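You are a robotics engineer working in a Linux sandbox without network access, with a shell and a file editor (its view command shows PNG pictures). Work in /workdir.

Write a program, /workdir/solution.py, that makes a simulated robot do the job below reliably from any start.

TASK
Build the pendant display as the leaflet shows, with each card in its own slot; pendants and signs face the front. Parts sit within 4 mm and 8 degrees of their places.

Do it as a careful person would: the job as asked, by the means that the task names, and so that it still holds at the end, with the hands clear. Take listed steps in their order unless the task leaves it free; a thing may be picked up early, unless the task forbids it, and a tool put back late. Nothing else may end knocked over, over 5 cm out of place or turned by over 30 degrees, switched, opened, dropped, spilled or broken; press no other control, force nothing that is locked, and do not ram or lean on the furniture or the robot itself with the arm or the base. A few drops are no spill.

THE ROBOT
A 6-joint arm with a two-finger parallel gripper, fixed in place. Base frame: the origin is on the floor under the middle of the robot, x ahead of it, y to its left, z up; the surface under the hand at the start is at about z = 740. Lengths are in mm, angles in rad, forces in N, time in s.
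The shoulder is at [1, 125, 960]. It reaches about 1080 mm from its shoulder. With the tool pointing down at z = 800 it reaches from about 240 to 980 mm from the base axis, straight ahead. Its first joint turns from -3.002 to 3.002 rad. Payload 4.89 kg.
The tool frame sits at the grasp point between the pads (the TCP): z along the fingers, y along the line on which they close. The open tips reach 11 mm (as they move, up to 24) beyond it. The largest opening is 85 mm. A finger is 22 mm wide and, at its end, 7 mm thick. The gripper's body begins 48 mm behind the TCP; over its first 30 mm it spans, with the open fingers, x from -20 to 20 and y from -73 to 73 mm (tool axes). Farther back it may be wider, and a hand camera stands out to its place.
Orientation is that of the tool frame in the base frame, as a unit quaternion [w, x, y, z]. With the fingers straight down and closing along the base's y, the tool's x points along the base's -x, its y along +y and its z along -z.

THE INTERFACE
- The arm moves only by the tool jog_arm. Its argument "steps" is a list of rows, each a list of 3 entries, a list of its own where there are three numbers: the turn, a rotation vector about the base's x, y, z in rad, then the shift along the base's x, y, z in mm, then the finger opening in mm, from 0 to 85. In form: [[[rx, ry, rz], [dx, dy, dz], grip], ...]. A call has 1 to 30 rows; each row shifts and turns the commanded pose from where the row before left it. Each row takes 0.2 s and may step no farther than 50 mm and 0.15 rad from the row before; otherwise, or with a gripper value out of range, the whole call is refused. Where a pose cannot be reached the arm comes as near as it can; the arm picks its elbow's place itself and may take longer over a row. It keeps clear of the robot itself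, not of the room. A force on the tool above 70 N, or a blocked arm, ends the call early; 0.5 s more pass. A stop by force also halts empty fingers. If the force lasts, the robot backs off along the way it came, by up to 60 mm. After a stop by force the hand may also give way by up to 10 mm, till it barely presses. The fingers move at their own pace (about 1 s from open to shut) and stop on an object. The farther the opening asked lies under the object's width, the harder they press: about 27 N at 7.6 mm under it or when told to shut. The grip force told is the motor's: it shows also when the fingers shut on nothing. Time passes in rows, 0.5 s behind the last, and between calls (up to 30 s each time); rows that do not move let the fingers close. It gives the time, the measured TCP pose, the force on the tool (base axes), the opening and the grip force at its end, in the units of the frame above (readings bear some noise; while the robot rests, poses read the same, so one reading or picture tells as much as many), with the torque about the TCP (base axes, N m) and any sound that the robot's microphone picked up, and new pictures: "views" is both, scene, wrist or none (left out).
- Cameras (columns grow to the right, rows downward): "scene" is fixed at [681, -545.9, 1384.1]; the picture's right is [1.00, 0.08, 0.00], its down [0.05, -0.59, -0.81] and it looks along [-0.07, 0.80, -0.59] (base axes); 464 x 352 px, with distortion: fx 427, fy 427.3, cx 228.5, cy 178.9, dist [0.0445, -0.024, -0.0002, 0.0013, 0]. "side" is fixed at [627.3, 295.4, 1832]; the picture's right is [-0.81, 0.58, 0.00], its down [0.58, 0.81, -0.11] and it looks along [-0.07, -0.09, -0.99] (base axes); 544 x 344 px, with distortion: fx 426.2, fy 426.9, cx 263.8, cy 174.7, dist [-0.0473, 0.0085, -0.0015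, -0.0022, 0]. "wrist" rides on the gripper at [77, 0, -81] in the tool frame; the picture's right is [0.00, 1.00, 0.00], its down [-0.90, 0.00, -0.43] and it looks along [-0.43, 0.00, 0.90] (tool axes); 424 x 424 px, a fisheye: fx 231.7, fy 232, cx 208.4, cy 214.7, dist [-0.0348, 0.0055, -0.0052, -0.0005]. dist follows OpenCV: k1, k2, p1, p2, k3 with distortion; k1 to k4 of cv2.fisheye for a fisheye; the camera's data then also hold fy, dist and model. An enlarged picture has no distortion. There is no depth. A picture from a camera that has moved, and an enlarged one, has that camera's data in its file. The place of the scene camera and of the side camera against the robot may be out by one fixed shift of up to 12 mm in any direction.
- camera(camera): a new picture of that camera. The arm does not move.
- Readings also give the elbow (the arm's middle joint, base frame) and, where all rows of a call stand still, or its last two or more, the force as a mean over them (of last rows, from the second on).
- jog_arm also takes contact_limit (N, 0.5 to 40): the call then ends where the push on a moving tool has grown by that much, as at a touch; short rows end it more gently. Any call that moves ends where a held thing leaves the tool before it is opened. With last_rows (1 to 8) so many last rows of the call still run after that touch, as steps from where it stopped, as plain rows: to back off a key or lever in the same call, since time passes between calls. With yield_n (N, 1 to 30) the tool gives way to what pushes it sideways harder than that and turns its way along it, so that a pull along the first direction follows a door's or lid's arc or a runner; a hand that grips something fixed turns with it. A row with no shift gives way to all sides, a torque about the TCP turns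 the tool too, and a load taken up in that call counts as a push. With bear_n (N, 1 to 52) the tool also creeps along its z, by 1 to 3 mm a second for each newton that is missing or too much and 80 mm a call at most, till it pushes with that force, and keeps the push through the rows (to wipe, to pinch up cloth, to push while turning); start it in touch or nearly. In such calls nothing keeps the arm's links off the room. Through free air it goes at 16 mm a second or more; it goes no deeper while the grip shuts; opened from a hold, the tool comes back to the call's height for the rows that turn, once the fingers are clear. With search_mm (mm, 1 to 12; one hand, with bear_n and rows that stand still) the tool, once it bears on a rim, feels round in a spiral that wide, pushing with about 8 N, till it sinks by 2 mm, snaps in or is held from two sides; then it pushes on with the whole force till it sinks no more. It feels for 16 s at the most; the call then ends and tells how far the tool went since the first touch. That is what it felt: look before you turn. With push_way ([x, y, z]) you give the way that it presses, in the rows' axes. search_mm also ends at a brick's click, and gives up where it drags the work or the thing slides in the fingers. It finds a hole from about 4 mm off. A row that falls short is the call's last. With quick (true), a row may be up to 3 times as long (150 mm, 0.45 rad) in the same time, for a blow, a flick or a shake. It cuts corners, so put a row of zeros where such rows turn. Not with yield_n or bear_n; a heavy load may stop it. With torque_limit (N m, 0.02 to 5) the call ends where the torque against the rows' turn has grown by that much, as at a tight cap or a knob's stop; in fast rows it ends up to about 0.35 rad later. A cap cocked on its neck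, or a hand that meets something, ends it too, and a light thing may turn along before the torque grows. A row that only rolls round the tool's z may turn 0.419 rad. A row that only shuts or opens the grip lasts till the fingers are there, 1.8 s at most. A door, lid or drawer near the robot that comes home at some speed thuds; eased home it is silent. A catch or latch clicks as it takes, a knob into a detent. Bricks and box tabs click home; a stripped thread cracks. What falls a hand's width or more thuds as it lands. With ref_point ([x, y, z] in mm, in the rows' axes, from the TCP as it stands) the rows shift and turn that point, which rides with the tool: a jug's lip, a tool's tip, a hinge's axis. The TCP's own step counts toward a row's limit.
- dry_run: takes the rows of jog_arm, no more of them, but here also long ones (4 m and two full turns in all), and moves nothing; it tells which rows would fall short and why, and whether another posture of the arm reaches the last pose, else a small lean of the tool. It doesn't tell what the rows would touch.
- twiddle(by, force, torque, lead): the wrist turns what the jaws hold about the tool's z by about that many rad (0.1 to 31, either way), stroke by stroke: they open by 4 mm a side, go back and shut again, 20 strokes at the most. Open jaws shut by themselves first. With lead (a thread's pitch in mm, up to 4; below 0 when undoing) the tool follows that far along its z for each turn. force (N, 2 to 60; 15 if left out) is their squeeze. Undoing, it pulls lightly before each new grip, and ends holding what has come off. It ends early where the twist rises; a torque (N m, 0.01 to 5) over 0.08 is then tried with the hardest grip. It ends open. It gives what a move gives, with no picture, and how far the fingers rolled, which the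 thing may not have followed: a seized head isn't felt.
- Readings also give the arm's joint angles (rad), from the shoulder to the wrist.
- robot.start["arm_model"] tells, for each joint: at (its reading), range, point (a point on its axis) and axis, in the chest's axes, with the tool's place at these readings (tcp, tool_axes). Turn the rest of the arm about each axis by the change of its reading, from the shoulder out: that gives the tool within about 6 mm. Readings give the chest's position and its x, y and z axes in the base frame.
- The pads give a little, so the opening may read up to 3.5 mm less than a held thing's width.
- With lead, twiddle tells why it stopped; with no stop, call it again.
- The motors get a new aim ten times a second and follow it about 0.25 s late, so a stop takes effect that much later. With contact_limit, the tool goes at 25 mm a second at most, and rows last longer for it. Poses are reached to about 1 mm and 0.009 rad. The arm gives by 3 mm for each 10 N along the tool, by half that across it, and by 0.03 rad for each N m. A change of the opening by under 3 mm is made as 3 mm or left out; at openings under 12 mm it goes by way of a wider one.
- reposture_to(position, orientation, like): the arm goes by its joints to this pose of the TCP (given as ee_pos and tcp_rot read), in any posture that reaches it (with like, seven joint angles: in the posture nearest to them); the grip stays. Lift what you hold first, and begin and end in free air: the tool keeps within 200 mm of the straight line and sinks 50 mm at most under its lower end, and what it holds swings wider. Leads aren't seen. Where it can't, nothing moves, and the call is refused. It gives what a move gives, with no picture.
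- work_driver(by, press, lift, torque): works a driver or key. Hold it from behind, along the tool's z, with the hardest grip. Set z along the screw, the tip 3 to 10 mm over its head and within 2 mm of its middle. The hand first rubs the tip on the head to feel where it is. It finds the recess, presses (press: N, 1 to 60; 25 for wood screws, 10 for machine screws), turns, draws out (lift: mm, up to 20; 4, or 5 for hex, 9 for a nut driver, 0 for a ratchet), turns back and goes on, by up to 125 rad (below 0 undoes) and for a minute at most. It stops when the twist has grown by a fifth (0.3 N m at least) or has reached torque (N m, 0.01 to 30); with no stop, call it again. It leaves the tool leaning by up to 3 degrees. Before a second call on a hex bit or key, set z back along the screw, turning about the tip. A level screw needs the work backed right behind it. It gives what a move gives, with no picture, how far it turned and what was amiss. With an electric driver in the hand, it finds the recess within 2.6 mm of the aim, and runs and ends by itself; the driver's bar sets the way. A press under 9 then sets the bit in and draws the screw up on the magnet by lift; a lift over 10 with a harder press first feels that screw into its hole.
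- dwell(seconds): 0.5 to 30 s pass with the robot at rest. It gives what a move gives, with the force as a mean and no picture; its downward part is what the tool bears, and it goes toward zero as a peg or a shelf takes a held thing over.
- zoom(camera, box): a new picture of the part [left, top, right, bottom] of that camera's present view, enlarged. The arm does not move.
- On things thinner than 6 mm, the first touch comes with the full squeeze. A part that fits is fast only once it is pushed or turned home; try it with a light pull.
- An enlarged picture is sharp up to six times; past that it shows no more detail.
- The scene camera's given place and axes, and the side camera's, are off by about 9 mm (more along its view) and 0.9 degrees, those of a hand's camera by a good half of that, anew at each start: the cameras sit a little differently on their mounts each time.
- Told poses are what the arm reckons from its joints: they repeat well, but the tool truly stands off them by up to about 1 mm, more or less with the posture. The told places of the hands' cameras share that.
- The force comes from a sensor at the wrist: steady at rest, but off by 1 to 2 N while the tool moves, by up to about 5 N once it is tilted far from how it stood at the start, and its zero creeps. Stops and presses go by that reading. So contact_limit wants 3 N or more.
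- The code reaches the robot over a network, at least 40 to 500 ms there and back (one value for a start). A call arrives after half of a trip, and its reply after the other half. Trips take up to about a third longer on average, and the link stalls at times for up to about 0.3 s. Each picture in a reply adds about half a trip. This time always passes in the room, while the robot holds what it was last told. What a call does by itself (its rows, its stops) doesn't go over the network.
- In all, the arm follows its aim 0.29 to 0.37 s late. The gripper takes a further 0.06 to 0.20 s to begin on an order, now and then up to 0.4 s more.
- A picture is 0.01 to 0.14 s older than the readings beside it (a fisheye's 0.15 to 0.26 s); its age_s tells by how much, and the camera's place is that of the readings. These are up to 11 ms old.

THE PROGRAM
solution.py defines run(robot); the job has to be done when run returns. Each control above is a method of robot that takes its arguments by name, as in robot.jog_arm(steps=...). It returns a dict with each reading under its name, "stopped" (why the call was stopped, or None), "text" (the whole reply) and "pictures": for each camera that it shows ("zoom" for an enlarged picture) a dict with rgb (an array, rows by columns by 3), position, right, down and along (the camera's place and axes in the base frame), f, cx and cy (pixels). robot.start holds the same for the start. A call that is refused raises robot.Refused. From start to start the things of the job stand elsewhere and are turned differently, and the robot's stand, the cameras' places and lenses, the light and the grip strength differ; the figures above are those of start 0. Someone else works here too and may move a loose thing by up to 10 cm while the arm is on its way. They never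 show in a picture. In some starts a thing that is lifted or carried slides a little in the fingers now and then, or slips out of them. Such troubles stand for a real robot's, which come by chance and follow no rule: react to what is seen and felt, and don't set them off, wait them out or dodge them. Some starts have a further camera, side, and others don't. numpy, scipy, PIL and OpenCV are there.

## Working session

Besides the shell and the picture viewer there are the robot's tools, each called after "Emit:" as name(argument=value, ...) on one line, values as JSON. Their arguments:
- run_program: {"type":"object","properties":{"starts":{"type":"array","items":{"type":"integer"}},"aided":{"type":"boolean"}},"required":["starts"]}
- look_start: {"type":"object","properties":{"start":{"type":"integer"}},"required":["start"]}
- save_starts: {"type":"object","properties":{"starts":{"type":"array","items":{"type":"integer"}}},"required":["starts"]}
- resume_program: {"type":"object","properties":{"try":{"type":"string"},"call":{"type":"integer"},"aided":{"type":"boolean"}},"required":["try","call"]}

Start 0 reads:
time: 0.0
ee_pos: [437.3, 326.8, 985.9]
tcp_rot: [0.0, 0.0, 1.0, 0.0]
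force: [0.0, 0.0, 0.0]
torque: [0.0, 0.0, 0.0]
opening: 85.1
gripper_force: 0.0
joint angles: [0.442, 0.051, 0.0, 1.93, 1.981, 1.571, 0.442]
elbow: [77.1, 16.0, 1384.1]
chest position: [0.0, -0.1, 960.0]
chest axes: [[1.0, 0.0, 0.0], [0.0, 1.0, 0.0], [0.0, 0.0, 1.0]]
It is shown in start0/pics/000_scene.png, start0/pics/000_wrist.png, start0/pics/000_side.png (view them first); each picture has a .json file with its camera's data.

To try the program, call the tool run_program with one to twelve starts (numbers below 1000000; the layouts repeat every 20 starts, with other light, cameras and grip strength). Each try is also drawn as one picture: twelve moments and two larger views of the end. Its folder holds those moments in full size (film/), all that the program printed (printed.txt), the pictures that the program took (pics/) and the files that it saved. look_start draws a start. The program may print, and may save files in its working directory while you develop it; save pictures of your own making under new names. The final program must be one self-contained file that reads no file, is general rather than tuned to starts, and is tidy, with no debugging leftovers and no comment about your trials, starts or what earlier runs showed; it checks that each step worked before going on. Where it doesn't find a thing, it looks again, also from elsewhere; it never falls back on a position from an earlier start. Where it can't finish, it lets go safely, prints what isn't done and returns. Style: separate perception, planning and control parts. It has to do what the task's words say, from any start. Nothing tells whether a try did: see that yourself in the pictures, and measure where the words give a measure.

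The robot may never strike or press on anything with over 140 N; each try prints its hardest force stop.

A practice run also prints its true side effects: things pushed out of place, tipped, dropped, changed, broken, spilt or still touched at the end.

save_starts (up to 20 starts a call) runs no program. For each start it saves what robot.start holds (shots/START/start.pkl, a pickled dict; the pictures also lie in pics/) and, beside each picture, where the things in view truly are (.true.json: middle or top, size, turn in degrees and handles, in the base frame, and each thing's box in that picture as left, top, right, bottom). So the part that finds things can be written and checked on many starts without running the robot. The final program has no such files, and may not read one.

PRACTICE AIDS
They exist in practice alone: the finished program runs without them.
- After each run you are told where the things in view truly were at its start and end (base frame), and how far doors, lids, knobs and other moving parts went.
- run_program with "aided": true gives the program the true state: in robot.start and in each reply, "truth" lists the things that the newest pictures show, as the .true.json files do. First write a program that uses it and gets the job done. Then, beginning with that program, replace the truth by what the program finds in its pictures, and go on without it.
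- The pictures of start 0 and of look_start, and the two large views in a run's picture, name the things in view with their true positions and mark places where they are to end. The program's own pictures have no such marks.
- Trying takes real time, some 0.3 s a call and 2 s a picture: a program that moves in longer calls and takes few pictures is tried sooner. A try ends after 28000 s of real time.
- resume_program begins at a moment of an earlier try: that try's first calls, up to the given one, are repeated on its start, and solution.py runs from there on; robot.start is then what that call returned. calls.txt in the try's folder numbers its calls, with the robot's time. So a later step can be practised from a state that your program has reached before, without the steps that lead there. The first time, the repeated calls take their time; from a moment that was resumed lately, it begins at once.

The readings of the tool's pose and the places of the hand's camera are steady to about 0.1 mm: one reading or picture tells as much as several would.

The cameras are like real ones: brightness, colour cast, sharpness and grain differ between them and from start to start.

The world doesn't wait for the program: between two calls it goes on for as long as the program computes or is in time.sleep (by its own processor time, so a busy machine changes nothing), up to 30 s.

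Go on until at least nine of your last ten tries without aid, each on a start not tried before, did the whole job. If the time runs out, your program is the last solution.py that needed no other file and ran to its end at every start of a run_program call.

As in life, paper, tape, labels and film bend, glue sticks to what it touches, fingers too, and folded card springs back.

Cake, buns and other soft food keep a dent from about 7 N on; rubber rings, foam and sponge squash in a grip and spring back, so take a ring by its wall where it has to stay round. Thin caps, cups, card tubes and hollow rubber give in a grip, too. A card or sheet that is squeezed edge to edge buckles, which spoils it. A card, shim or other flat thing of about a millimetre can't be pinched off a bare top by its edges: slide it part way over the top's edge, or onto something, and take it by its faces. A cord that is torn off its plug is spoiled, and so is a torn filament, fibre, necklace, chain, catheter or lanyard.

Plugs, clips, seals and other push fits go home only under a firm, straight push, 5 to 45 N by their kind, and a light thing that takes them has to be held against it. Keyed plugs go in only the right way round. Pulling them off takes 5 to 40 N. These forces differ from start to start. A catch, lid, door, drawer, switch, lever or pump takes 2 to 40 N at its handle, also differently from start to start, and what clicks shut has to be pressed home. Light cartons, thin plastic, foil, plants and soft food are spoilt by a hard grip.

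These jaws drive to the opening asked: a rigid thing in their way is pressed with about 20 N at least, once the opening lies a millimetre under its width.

```bash
cd /workdir; ls -laR . | head -50; for f in start0/pics/*.json; do echo $f; cat $f; echo; done; nproc; free -g; python3 -c "import cv2, scipy, numpy; print(cv2.__version__, scipy.__version__, numpy.__version__)"; pip list 2>/dev/null | head -60
```

```text
.:
total 16
drwxr-xr-x  4 agent agent 4096 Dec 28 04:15 .
drwxr-xr-x 22 root  root  4096 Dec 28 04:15 ..
drwxr-xr-x  2 agent agent 4096 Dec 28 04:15 pics
drwxr-xr-x  3 agent agent 4096 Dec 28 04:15 start0

./pics:
total 8
drwxr-xr-x 2 agent agent 4096 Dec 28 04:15 .
drwxr-xr-x 4 agent agent 4096 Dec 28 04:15 ..

./start0:
total 12
drwxr-xr-x 3 agent agent 4096 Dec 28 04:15 .
drwxr-xr-x 4 agent agent 4096 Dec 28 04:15 ..
drwxr-xr-x 2 agent agent 4096 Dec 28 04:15 pics

./start0/pics:
total 852
drwxr-xr-x 2 agent agent   4096 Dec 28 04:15 .
drwxr-xr-x 3 agent agent   4096 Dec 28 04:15 ..
-rw-r--r-- 1 agent agent    273 Jan  1  1970 000_scene.json
-rw-r--r-- 1 agent agent 267466 Jan  1  1970 000_scene.png
-rw-r--r-- 1 agent agent    276 Jan  1  1970 000_side.json
-rw-r--r-- 1 agent agent 299356 Jan  1  1970 000_side.png
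-rw-r--r-- 1 agent agent    271 Jan  1  1970 000_wrist.json
-rw-r--r-- 1 agent agent 278324 Jan  1  1970 000_wrist.png
start0/pics/000_scene.json
{"position": [681.0, -545.9, 1384.1], "right": [0.9965, 0.083, 0.0], "down": [0.0492, -0.5907, -0.8054], "along": [-0.0669, 0.8026, -0.5928], "f": 427.0, "cx": 228.5, "cy": 178.9, "fy": 427.3, "dist": [0.0445, -0.024, -0.0002, 0.0013, 0], "model": "radial", "age_s": 0.127}
start0/pics/000_side.json
{"position": [627.3, 295.4, 1832.0], "right": [-0.8146, 0.5801, 0.0], "down": [0.5764, 0.8094, -0.1123], "along": [-0.0652, -0.0915, -0.9937], "f": 426.2, "cx": 263.8, "cy": 174.7, "fy": 426.9, "dist": [-0.0473, 0.0085, -0.0015, -0.0022, 0], "model": "radial", "age_s": 0.103}
start0/pics/000_wrist.json
{"position": [359.3, 326.4, 1067.9], "right": [-0.0014, 1.0, 0.0011], "down": [0.9034, 0.0008, 0.4289], "along": [0.4289, 0.0016, -0.9034], "f": 231.7, "cx": 208.4, "cy": 214.7, "fy": 232.0, "dist": [-0.0348, 0.0055, -0.0052, -0.0005], "model": "fisheye", "age_s": 0.194}
2
               total        used        free      shared  buff/cache   available
Mem:               3           0           3           0           0           3
Swap:              0           0           0
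4.12.0 1.16.1 2.3.5
```

View /workdir/start0/pics/000_scene.png

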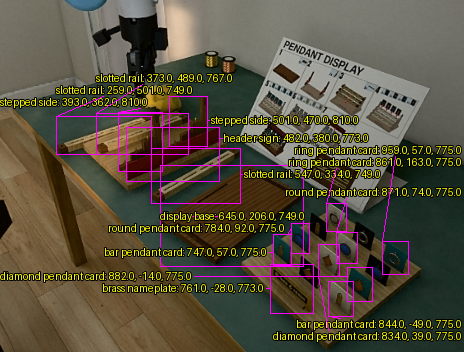

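View /workdir/start0/pics/000_wrist.png

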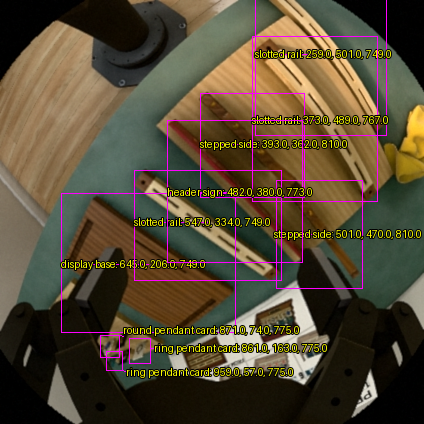

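View /workdir/start0/pics/000_side.png

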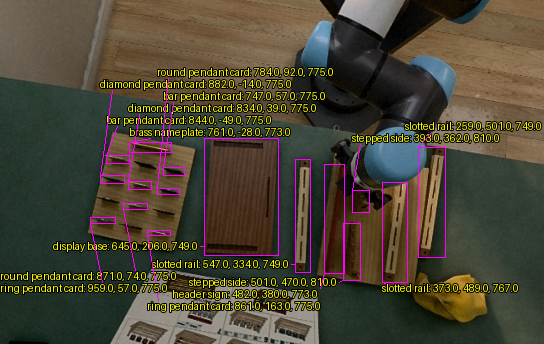

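Emit:
save_starts(starts=[0,1,2,3,4,5,6,7,8,9,10,11,12,13,14,15,16,17,18,19])

```text
shots/0: start.pkl, pics/000_scene.true.json, pics/000_wrist.true.json, pics/000_side.true.json
shots/1: start.pkl, pics/000_scene.true.json, pics/000_wrist.true.json, pics/000_side.true.json
shots/2: start.pkl, pics/000_scene.true.json, pics/000_wrist.true.json, pics/000_side.true.json
shots/3: start.pkl, pics/000_scene.true.json, pics/000_wrist.true.json, pics/000_side.true.json
shots/4: start.pkl, pics/000_scene.true.json, pics/000_wrist.true.json, pics/000_side.true.json
shots/5: start.pkl, pics/000_scene.true.json, pics/000_wrist.true.json, pics/000_side.true.json
shots/6: start.pkl, pics/000_scene.true.json, pics/000_wrist.true.json, pics/000_side.true.json
shots/7: start.pkl, pics/000_scene.true.json, pics/000_wrist.true.json, pics/000_side.true.json
shots/8: start.pkl, pics/000_scene.true.json, pics/000_wrist.true.json, pics/000_side.true.json
shots/9: start.pkl, pics/000_scene.true.json, pics/000_wrist.true.json, pics/000_side.true.json
shots/10: start.pkl, pics/000_scene.true.json, pics/000_wrist.true.json, pics/000_side.true.json
shots/11: start.pkl, pics/000_scene.true.json, pics/000_wrist.true.json, pics/000_side.true.json
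shots/12: start.pkl, pics/000_scene.true.json, pics/000_wrist.true.json, pics/000_side.true.json
shots/13: start.pkl, pics/000_scene.true.json, pics/000_wrist.true.json, pics/000_side.true.json
shots/14: start.pkl, pics/000_scene.true.json, pics/000_wrist.true.json, pics/000_side.true.json
shots/15: start.pkl, pics/000_scene.true.json, pics/000_wrist.true.json, pics/000_side.true.json
shots/16: start.pkl, pics/000_scene.true.json, pics/000_wrist.true.json, pics/000_side.true.json
shots/17: start.pkl, pics/000_scene.true.json, pics/000_wrist.true.json, pics/000_side.true.json
shots/18: start.pkl, pics/000_scene.true.json, pics/000_wrist.true.json, pics/000_side.true.json
shots/19: start.pkl, pics/000_scene.true.json, pics/000_wrist.true.json, pics/000_side.true.json
```

```bash
cd /workdir; ls -R shots/0; for c in scene wrist side; do cat shots/0/pics/000_$c.true.json; echo; echo; done; python3 -c "
import pickle
s=pickle.load(open('shots/0/start.pkl','rb'))
for k,v in s.items():
    if k=='pictures':
        for c,p in v.items(): print(c,{a:(b if a!='rgb' else b.shape) for a,b in p.items()})
    else: print(k,v)
"; python3 -m pip list 2>/dev/null; which gcc g++ cc; python3 --version
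```

```text
shots/0:
pics
start.pkl

shots/0/pics:
000_scene.json
000_scene.png
000_scene.true.json
000_side.json
000_side.png
000_side.true.json
000_wrist.json
000_wrist.png
000_wrist.true.json
{"time_s": 0.0, "things": [{"name": "display base", "centre": [645.0, 206.0, 749.0], "size": [290.0, 170.0, 18.0], "yaw": -129.0, "tilt": 0, "foot_top_z": [740.0, 758.0], "box": [160, 165, 303, 266]}, {"name": "stepped side", "centre": [393.0, 362.0, 810.0], "size": [12.0, 124.0, 132.0], "yaw": -45.0, "tilt": 0, "foot_top_z": [744.0, 876.0], "box": [118, 112, 162, 171]}, {"name": "stepped side", "centre": [501.0, 470.0, 810.0], "size": [12.0, 124.0, 132.0], "yaw": -45.0, "tilt": 0, "foot_top_z": [744.0, 876.0], "box": [169, 96, 207, 146]}, {"name": "slotted rail", "centre": [259.0, 501.0, 749.0], "size": [280.0, 24.0, 18.0], "yaw": 44.0, "tilt": 0, "foot_top_z": [740.0, 758.0], "box": [56, 116, 151, 154]}, {"name": "slotted rail", "centre": [373.0, 489.0, 767.0], "size": [280.0, 24.0, 18.0], "yaw": 45.0, "tilt": 0, "foot_top_z": [758.0, 776.0], "box": [96, 113, 188, 154]}, {"name": "slotted rail", "centre": [547.0, 334.0, 749.0], "size": [280.0, 24.0, 18.0], "yaw": -129.0, "tilt": 0, "foot_top_z": [740.0, 758.0], "box": [151, 148, 240, 203]}, {"name": "header sign", "centre": [482.0, 380.0, 773.0], "size": [284.0, 4.0, 58.0], "yaw": -135.0, "tilt": 0, "foot_top_z": [744.0, 802.0], "box": [126, 127, 219, 181]}, {"name": "brass nameplate", "centre": [761.0, -28.0, 773.0], "size": [100.0, 3.0, 32.0], "yaw": -47.0, "tilt": 0, "foot_top_z": [757.0, 789.0], "box": [270, 264, 313, 313]}, {"name": "round pendant card", "centre": [871.0, 74.0, 775.0], "size": [44.0, 5.0, 62.0], "yaw": -47.0, "tilt": 3, "foot_top_z": [744.0, 806.0], "box": [336, 232, 357, 263]}, {"name": "bar pendant card",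 "centre": [844.0, -49.0, 775.0], "size": [44.0, 4.0, 62.0], "yaw": -47.0, "tilt": 3, "foot_top_z": [744.0, 806.0], "box": [328, 281, 353, 316]}, {"name": "ring pendant card", "centre": [861.0, 163.0, 775.0], "size": [44.0, 4.0, 62.0], "yaw": -47.0, "tilt": 3, "foot_top_z": [744.0, 806.0], "box": [326, 203, 346, 231]}, {"name": "diamond pendant card", "centre": [834.0, 39.0, 775.0], "size": [44.0, 4.0, 62.0], "yaw": -47.0, "tilt": 3, "foot_top_z": [744.0, 806.0], "box": [318, 244, 339, 276]}, {"name": "bar pendant card", "centre": [747.0, 57.0, 775.0], "size": [44.0, 4.0, 62.0], "yaw": -47.0, "tilt": 3, "foot_top_z": [744.0, 806.0], "box": [273, 234, 291, 265]}, {"name": "ring pendant card", "centre": [959.0, 57.0, 775.0], "size": [44.0, 4.0, 62.0], "yaw": -47.0, "tilt": 3, "foot_top_z": [744.0, 806.0], "box": [382, 241, 408, 274]}, {"name": "diamond pendant card", "centre": [882.0, -14.0, 775.0], "size": [44.0, 4.0, 62.0], "yaw": -47.0, "tilt": 3, "foot_top_z": [744.0, 806.0], "box": [347, 267, 372, 301]}, {"name": "round pendant card", "centre": [784.0, 92.0, 775.0], "size": [44.0, 5.0, 62.0], "yaw": -47.0, "tilt": 3, "foot_top_z": [744.0, 806.0], "box": [291, 223, 309, 253]}]}

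{"time_s": 0.0, "things": [{"name": "display base", "centre": [645.0, 206.0, 749.0], "size": [290.0, 170.0, 18.0], "yaw": -129.0, "tilt": 0, "foot_top_z": [740.0, 758.0], "box": [61, 193, 235, 332]}, {"name": "stepped side", "centre": [393.0, 362.0, 810.0], "size": [12.0, 124.0, 132.0], "yaw": -45.0, "tilt": 0, "foot_top_z": [744.0, 876.0], "box": [200, 93, 304, 197]}, {"name": "stepped side", "centre": [501.0, 470.0, 810.0], "size": [12.0, 124.0, 132.0], "yaw": -45.0, "tilt": 0, "foot_top_z": [744.0, 876.0], "box": [276, 180, 362, 288]}, {"name": "slotted rail", "centre": [259.0, 501.0, 749.0], "size": [280.0, 24.0, 18.0], "yaw": 44.0, "tilt": 0, "foot_top_z": [740.0, 758.0], "box": [255, -21, 386, 135]}, {"name": "slotted rail", "centre": [373.0, 489.0, 767.0], "size": [280.0, 24.0, 18.0], "yaw": 45.0, "tilt": 0, "foot_top_z": [758.0, 776.0], "box": [252, 36, 377, 201]}, {"name": "slotted rail", "centre": [547.0, 334.0, 749.0], "size": [280.0, 24.0, 18.0], "yaw": -129.0, "tilt": 0, "foot_top_z": [740.0, 758.0], "box": [134, 170, 281, 280]}, {"name": "header sign", "centre": [482.0, 380.0, 773.0], "size": [284.0, 4.0, 58.0], "yaw": -135.0, "tilt": 0, "foot_top_z": [744.0, 802.0], "box": [167, 120, 302, 262]}, {"name": "brass nameplate", "centre": [761.0, -28.0, 773.0], "size": [100.0, 3.0, 32.0], "yaw": -47.0, "tilt": 0, "foot_top_z": [757.0, 789.0]}, {"name": "round pendant card", "centre": [871.0, 74.0, 775.0], "size": [44.0, 5.0, 62.0], "yaw": -47.0, "tilt": 3, "foot_top_z": [744.0, 806.0], "box": [100, 335, 119, 357]}, {"name": "bar pendant card", "centre": [844.0, -49.0, 775.0], "size": [44.0, 4.0, 62.0], "yaw": -47.0, "tilt": 3, "foot_top_z": [744.0, 806.0]}, {"name": "ring pendant card", "centre": [861.0, 163.0, 775.0], "size": [44.0, 4.0, 62.0], "yaw": -47.0, "tilt":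 3, "foot_top_z": [744.0, 806.0], "box": [129, 338, 150, 363]}, {"name": "diamond pendant card", "centre": [834.0, 39.0, 775.0], "size": [44.0, 4.0, 62.0], "yaw": -47.0, "tilt": 3, "foot_top_z": [744.0, 806.0]}, {"name": "bar pendant card", "centre": [747.0, 57.0, 775.0], "size": [44.0, 4.0, 62.0], "yaw": -47.0, "tilt": 3, "foot_top_z": [744.0, 806.0]}, {"name": "ring pendant card", "centre": [959.0, 57.0, 775.0], "size": [44.0, 4.0, 62.0], "yaw": -47.0, "tilt": 3, "foot_top_z": [744.0, 806.0], "box": [106, 351, 122, 370]}, {"name": "diamond pendant card", "centre": [882.0, -14.0, 775.0], "size": [44.0, 4.0, 62.0], "yaw": -47.0, "tilt": 3, "foot_top_z": [744.0, 806.0]}, {"name": "round pendant card", "centre": [784.0, 92.0, 775.0], "size": [44.0, 5.0, 62.0], "yaw": -47.0, "tilt": 3, "foot_top_z": [744.0, 806.0]}]}

{"time_s": 0.0, "things": [{"name": "display base", "centre": [645.0, 206.0, 749.0], "size": [290.0, 170.0, 18.0], "yaw": -129.0, "tilt": 0, "foot_top_z": [740.0, 758.0], "box": [204, 138, 278, 255]}, {"name": "stepped side", "centre": [393.0, 362.0, 810.0], "size": [12.0, 124.0, 132.0], "yaw": -45.0, "tilt": 0, "foot_top_z": [744.0, 876.0], "box": [352, 190, 369, 212]}, {"name": "stepped side", "centre": [501.0, 470.0, 810.0], "size": [12.0, 124.0, 132.0], "yaw": -45.0, "tilt": 0, "foot_top_z": [744.0, 876.0], "box": [343, 223, 360, 280]}, {"name": "slotted rail", "centre": [259.0, 501.0, 749.0], "size": [280.0, 24.0, 18.0], "yaw": 44.0, "tilt": 0, "foot_top_z": [740.0, 758.0], "box": [418, 147, 445, 257]}, {"name": "slotted rail", "centre": [373.0, 489.0, 767.0], "size": [280.0, 24.0, 18.0], "yaw": 45.0, "tilt": 0, "foot_top_z": [758.0, 776.0], "box": [382, 182, 407, 282]}, {"name": "slotted rail", "centre": [547.0, 334.0, 749.0], "size": [280.0, 24.0, 18.0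], "yaw": -129.0, "tilt": 0, "foot_top_z": [740.0, 758.0], "box": [295, 159, 310, 272]}, {"name": "header sign", "centre": [482.0, 380.0, 773.0], "size": [284.0, 4.0, 58.0], "yaw": -135.0, "tilt": 0, "foot_top_z": [744.0, 802.0], "box": [324, 164, 344, 273]}, {"name": "brass nameplate", "centre": [761.0, -28.0, 773.0], "size": [100.0, 3.0, 32.0], "yaw": -47.0, "tilt": 0, "foot_top_z": [757.0, 789.0], "box": [129, 142, 171, 152]}, {"name": "round pendant card", "centre": [871.0, 74.0, 775.0], "size": [44.0, 5.0, 62.0], "yaw": -47.0, "tilt": 3, "foot_top_z": [744.0, 806.0], "box": [123, 203, 147, 209]}, {"name": "bar pendant card", "centre": [844.0, -49.0, 775.0], "size": [44.0, 4.0, 62.0], "yaw": -47.0, "tilt": 3, "foot_top_z": [744.0, 806.0], "box": [106, 155, 129, 163]}, {"name": "ring pendant card", "centre": [861.0, 163.0, 775.0], "size": [44.0, 4.0, 62.0], "yaw": -47.0, "tilt": 3, "foot_top_z": [744.0, 806.0], "box": [147, 230, 170, 235]}, {"name": "diamond pendant card", "centre": [834.0, 39.0, 775.0], "size": [44.0, 4.0, 62.0], "yaw": -47.0, "tilt": 3, "foot_top_z": [744.0, 806.0], "box": [128, 181, 151, 189]}, {"name": "bar pendant card", "centre": [747.0, 57.0, 775.0], "size": [44.0, 4.0, 62.0], "yaw": -47.0, "tilt": 3, "foot_top_z": [744.0, 806.0], "box": [163, 167, 184, 175]}, {"name": "ring pendant card", "centre": [959.0, 57.0, 775.0], "size": [44.0, 4.0, 62.0], "yaw": -47.0, "tilt": 3, "foot_top_z": [744.0, 806.0], "box": [90, 217, 115, 223]}, {"name": "diamond pendant card", "centre": [882.0, -14.0, 775.0], "size": [44.0, 4.0, 62.0], "yaw": -47.0, "tilt": 3, "foot_top_z": [744.0, 806.0], "box": [100, 175, 124, 183]}, {"name": "round pendant card", "centre": [784.0, 92.0, 775.0], "size": [44.0, 5.0, 62.0], "yaw": -47.0, "tilt": 3, "foot_top_z": [744.0, 806.0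], "box": [157, 188, 179, 194]}]}

stopped None
text time: 0.0
ee_pos: [437.3, 326.8, 985.9]
tcp_rot: [0.0, 0.0, 1.0, 0.0]
force: [0.0, 0.0, 0.0]
torque: [0.0, 0.0, 0.0]
opening: 85.1
gripper_force: 0.0
joint angles: [0.442, 0.051, 0.0, 1.93, 1.981, 1.571, 0.442]
elbow: [77.1, 16.0, 1384.1]
chest position: [0.0, -0.1, 960.0]
chest axes: [[1.0, 0.0, 0.0], [0.0, 1.0, 0.0], [0.0, 0.0, 1.0]]
time 0.0
ee_pos [437.3, 326.8, 985.9]
tcp_rot [0.0, 0.0, 1.0, 0.0]
force [0.0, 0.0, 0.0]
torque [0.0, 0.0, 0.0]
opening 85.1
gripper_force 0.0
joint angles [0.442, 0.051, 0.0, 1.93, 1.981, 1.571, 0.442]
elbow [77.1, 16.0, 1384.1]
chest position [0.0, -0.1, 960.0]
chest axes [[1.0, 0.0, 0.0], [0.0, 1.0, 0.0], [0.0, 0.0, 1.0]]
scene {'position': array([ 681. , -545.9, 1384.1]), 'right': array([0.9965, 0.083 , 0.    ]), 'down': array([ 0.0492, -0.5907, -0.8054]), 'along': array([-0.0669,  0.8026, -0.5928]), 'f': 427.0, 'cx': 228.5, 'cy': 178.9, 'fy': 427.3, 'dist': array([ 0.0445, -0.024 , -0.0002,  0.0013,  0.    ]), 'model': 'radial', 'age_s': 0.127, 'rgb': (352, 464, 3)}
wrist {'position': array([ 359.3,  326.4, 1067.9]), 'right': array([-0.0014,  1.    ,  0.0011]), 'down': array([9.034e-01, 8.000e-04, 4.289e-01]), 'along': array([ 0.4289,  0.0016, -0.9034]), 'f': 231.7, 'cx': 208.4, 'cy': 214.7, 'fy': 232.0, 'dist': array([-0.0348,  0.0055, -0.0052, -0.0005]), 'model': 'fisheye', 'age_s': 0.194, 'rgb': (424, 424, 3)}
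side {'position': array([ 627.3,  295.4, 1832. ]), 'right': array([-0.8146,  0.5801,  0.    ]), 'down': array([ 0.5764,  0.8094, -0.1123]), 'along': array([-0.0652, -0.0915, -0.9937]), 'f': 426.2, 'cx': 263.8, 'cy': 174.7, 'fy': 426.9, 'dist': array([-0.0473,  0.0085, -0.0015, -0.0022,  0.    ]), 'model': 'radial', 'age_s': 0.103, 'rgb': (344, 544, 3)}
arm_model {'at': [0.44174, 0.05096, 0.0, 1.93068, 1.98112, 1.57045, 0.44122], 'range': [[-2.96706, 2.96706], [-1.65806, 1.95477], [0.0, 0.0], [0.03491, 2.86234], [-1.15192, 4.76475], [-2.96706, 2.96706], [-3.05433, 3.05433]], 'point': [[60.0, 0.0, 0.0], [1.0, 124.8, 0.0], [1.0, 124.8, 0.0], [76.6, 15.6, 424.4], [401.4, 169.2, 267.9], [347.1, 284.0, 267.9], [437.5, 326.8, 167.9]], 'axis': [[0.0, 0.0, 1.0], [-0.4275, 0.904, 0.0], [0.0, 0.0, 0.0], [-0.4275, 0.904, 0.0], [0.4275, -0.904, 0.0], [-0.904, -0.4275, 0.0005], [-0.0006, 0.0002, -1.0]], 'slides': [False, False, False, False, False, False, False], 'tcp': [437.4, 326.8, 25.8], 'tool_axes': [[-1.0, -0.0005, 0.0006], [-0.0004, 1.0, 0.0002], [-0.0006, 0.0002, -1.0]]}
Python 3.13.15which: no gcc in (/usr/local/sbin:/usr/local/bin:/usr/sbin:/usr/bin:/sbin:/bin)
which: no g++ in (/usr/local/sbin:/usr/local/bin:/usr/sbin:/usr/bin:/sbin:/bin)
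which: no cc in (/usr/local/sbin:/usr/local/bin:/usr/sbin:/usr/bin:/sbin:/bin)
```

```bash
cd /workdir; mkdir -p tmp; cat > tmp/mont.py <<'E'
import sys, cv2, numpy as np
def mont(files, out, cols, scale=1):
    ims=[cv2.imread(f) for f in files]
    ims=[cv2.resize(i,None,fx=scale,fy=scale,interpolation=cv2.INTER_CUBIC if scale>1 else cv2.INTER_AREA) for i in ims]
    h=max(i.shape[0] for i in ims); w=max(i.shape[1] for i in ims)
    rows=(len(ims)+cols-1)//cols
    M=np.zeros((rows*h,cols*w,3),np.uint8)
    for k,i in enumerate(ims):
        M[(k//cols)*h:(k//cols)*h+i.shape[0],(k%cols)*w:(k%cols)*w+i.shape[1]]=i
    cv2.imwrite(out,M)
if __name__=='__main__':
    mont(sys.argv[4:],sys.argv[1],int(sys.argv[2]),float(sys.argv[3]))
E
python3 tmp/mont.py tmp/a.png 4 1 $(for i in $(seq 0 11); do echo shots/$i/pics/000_scene.png; done)
python3 tmp/mont.py tmp/b.png 4 1 $(for i in $(seq 12 19); do echo shots/$i/pics/000_scene.png; done)
python3 tmp/mont.py tmp/c.png 1 3 shots/0/pics/000_scene.png
```

```text
(no output)
```

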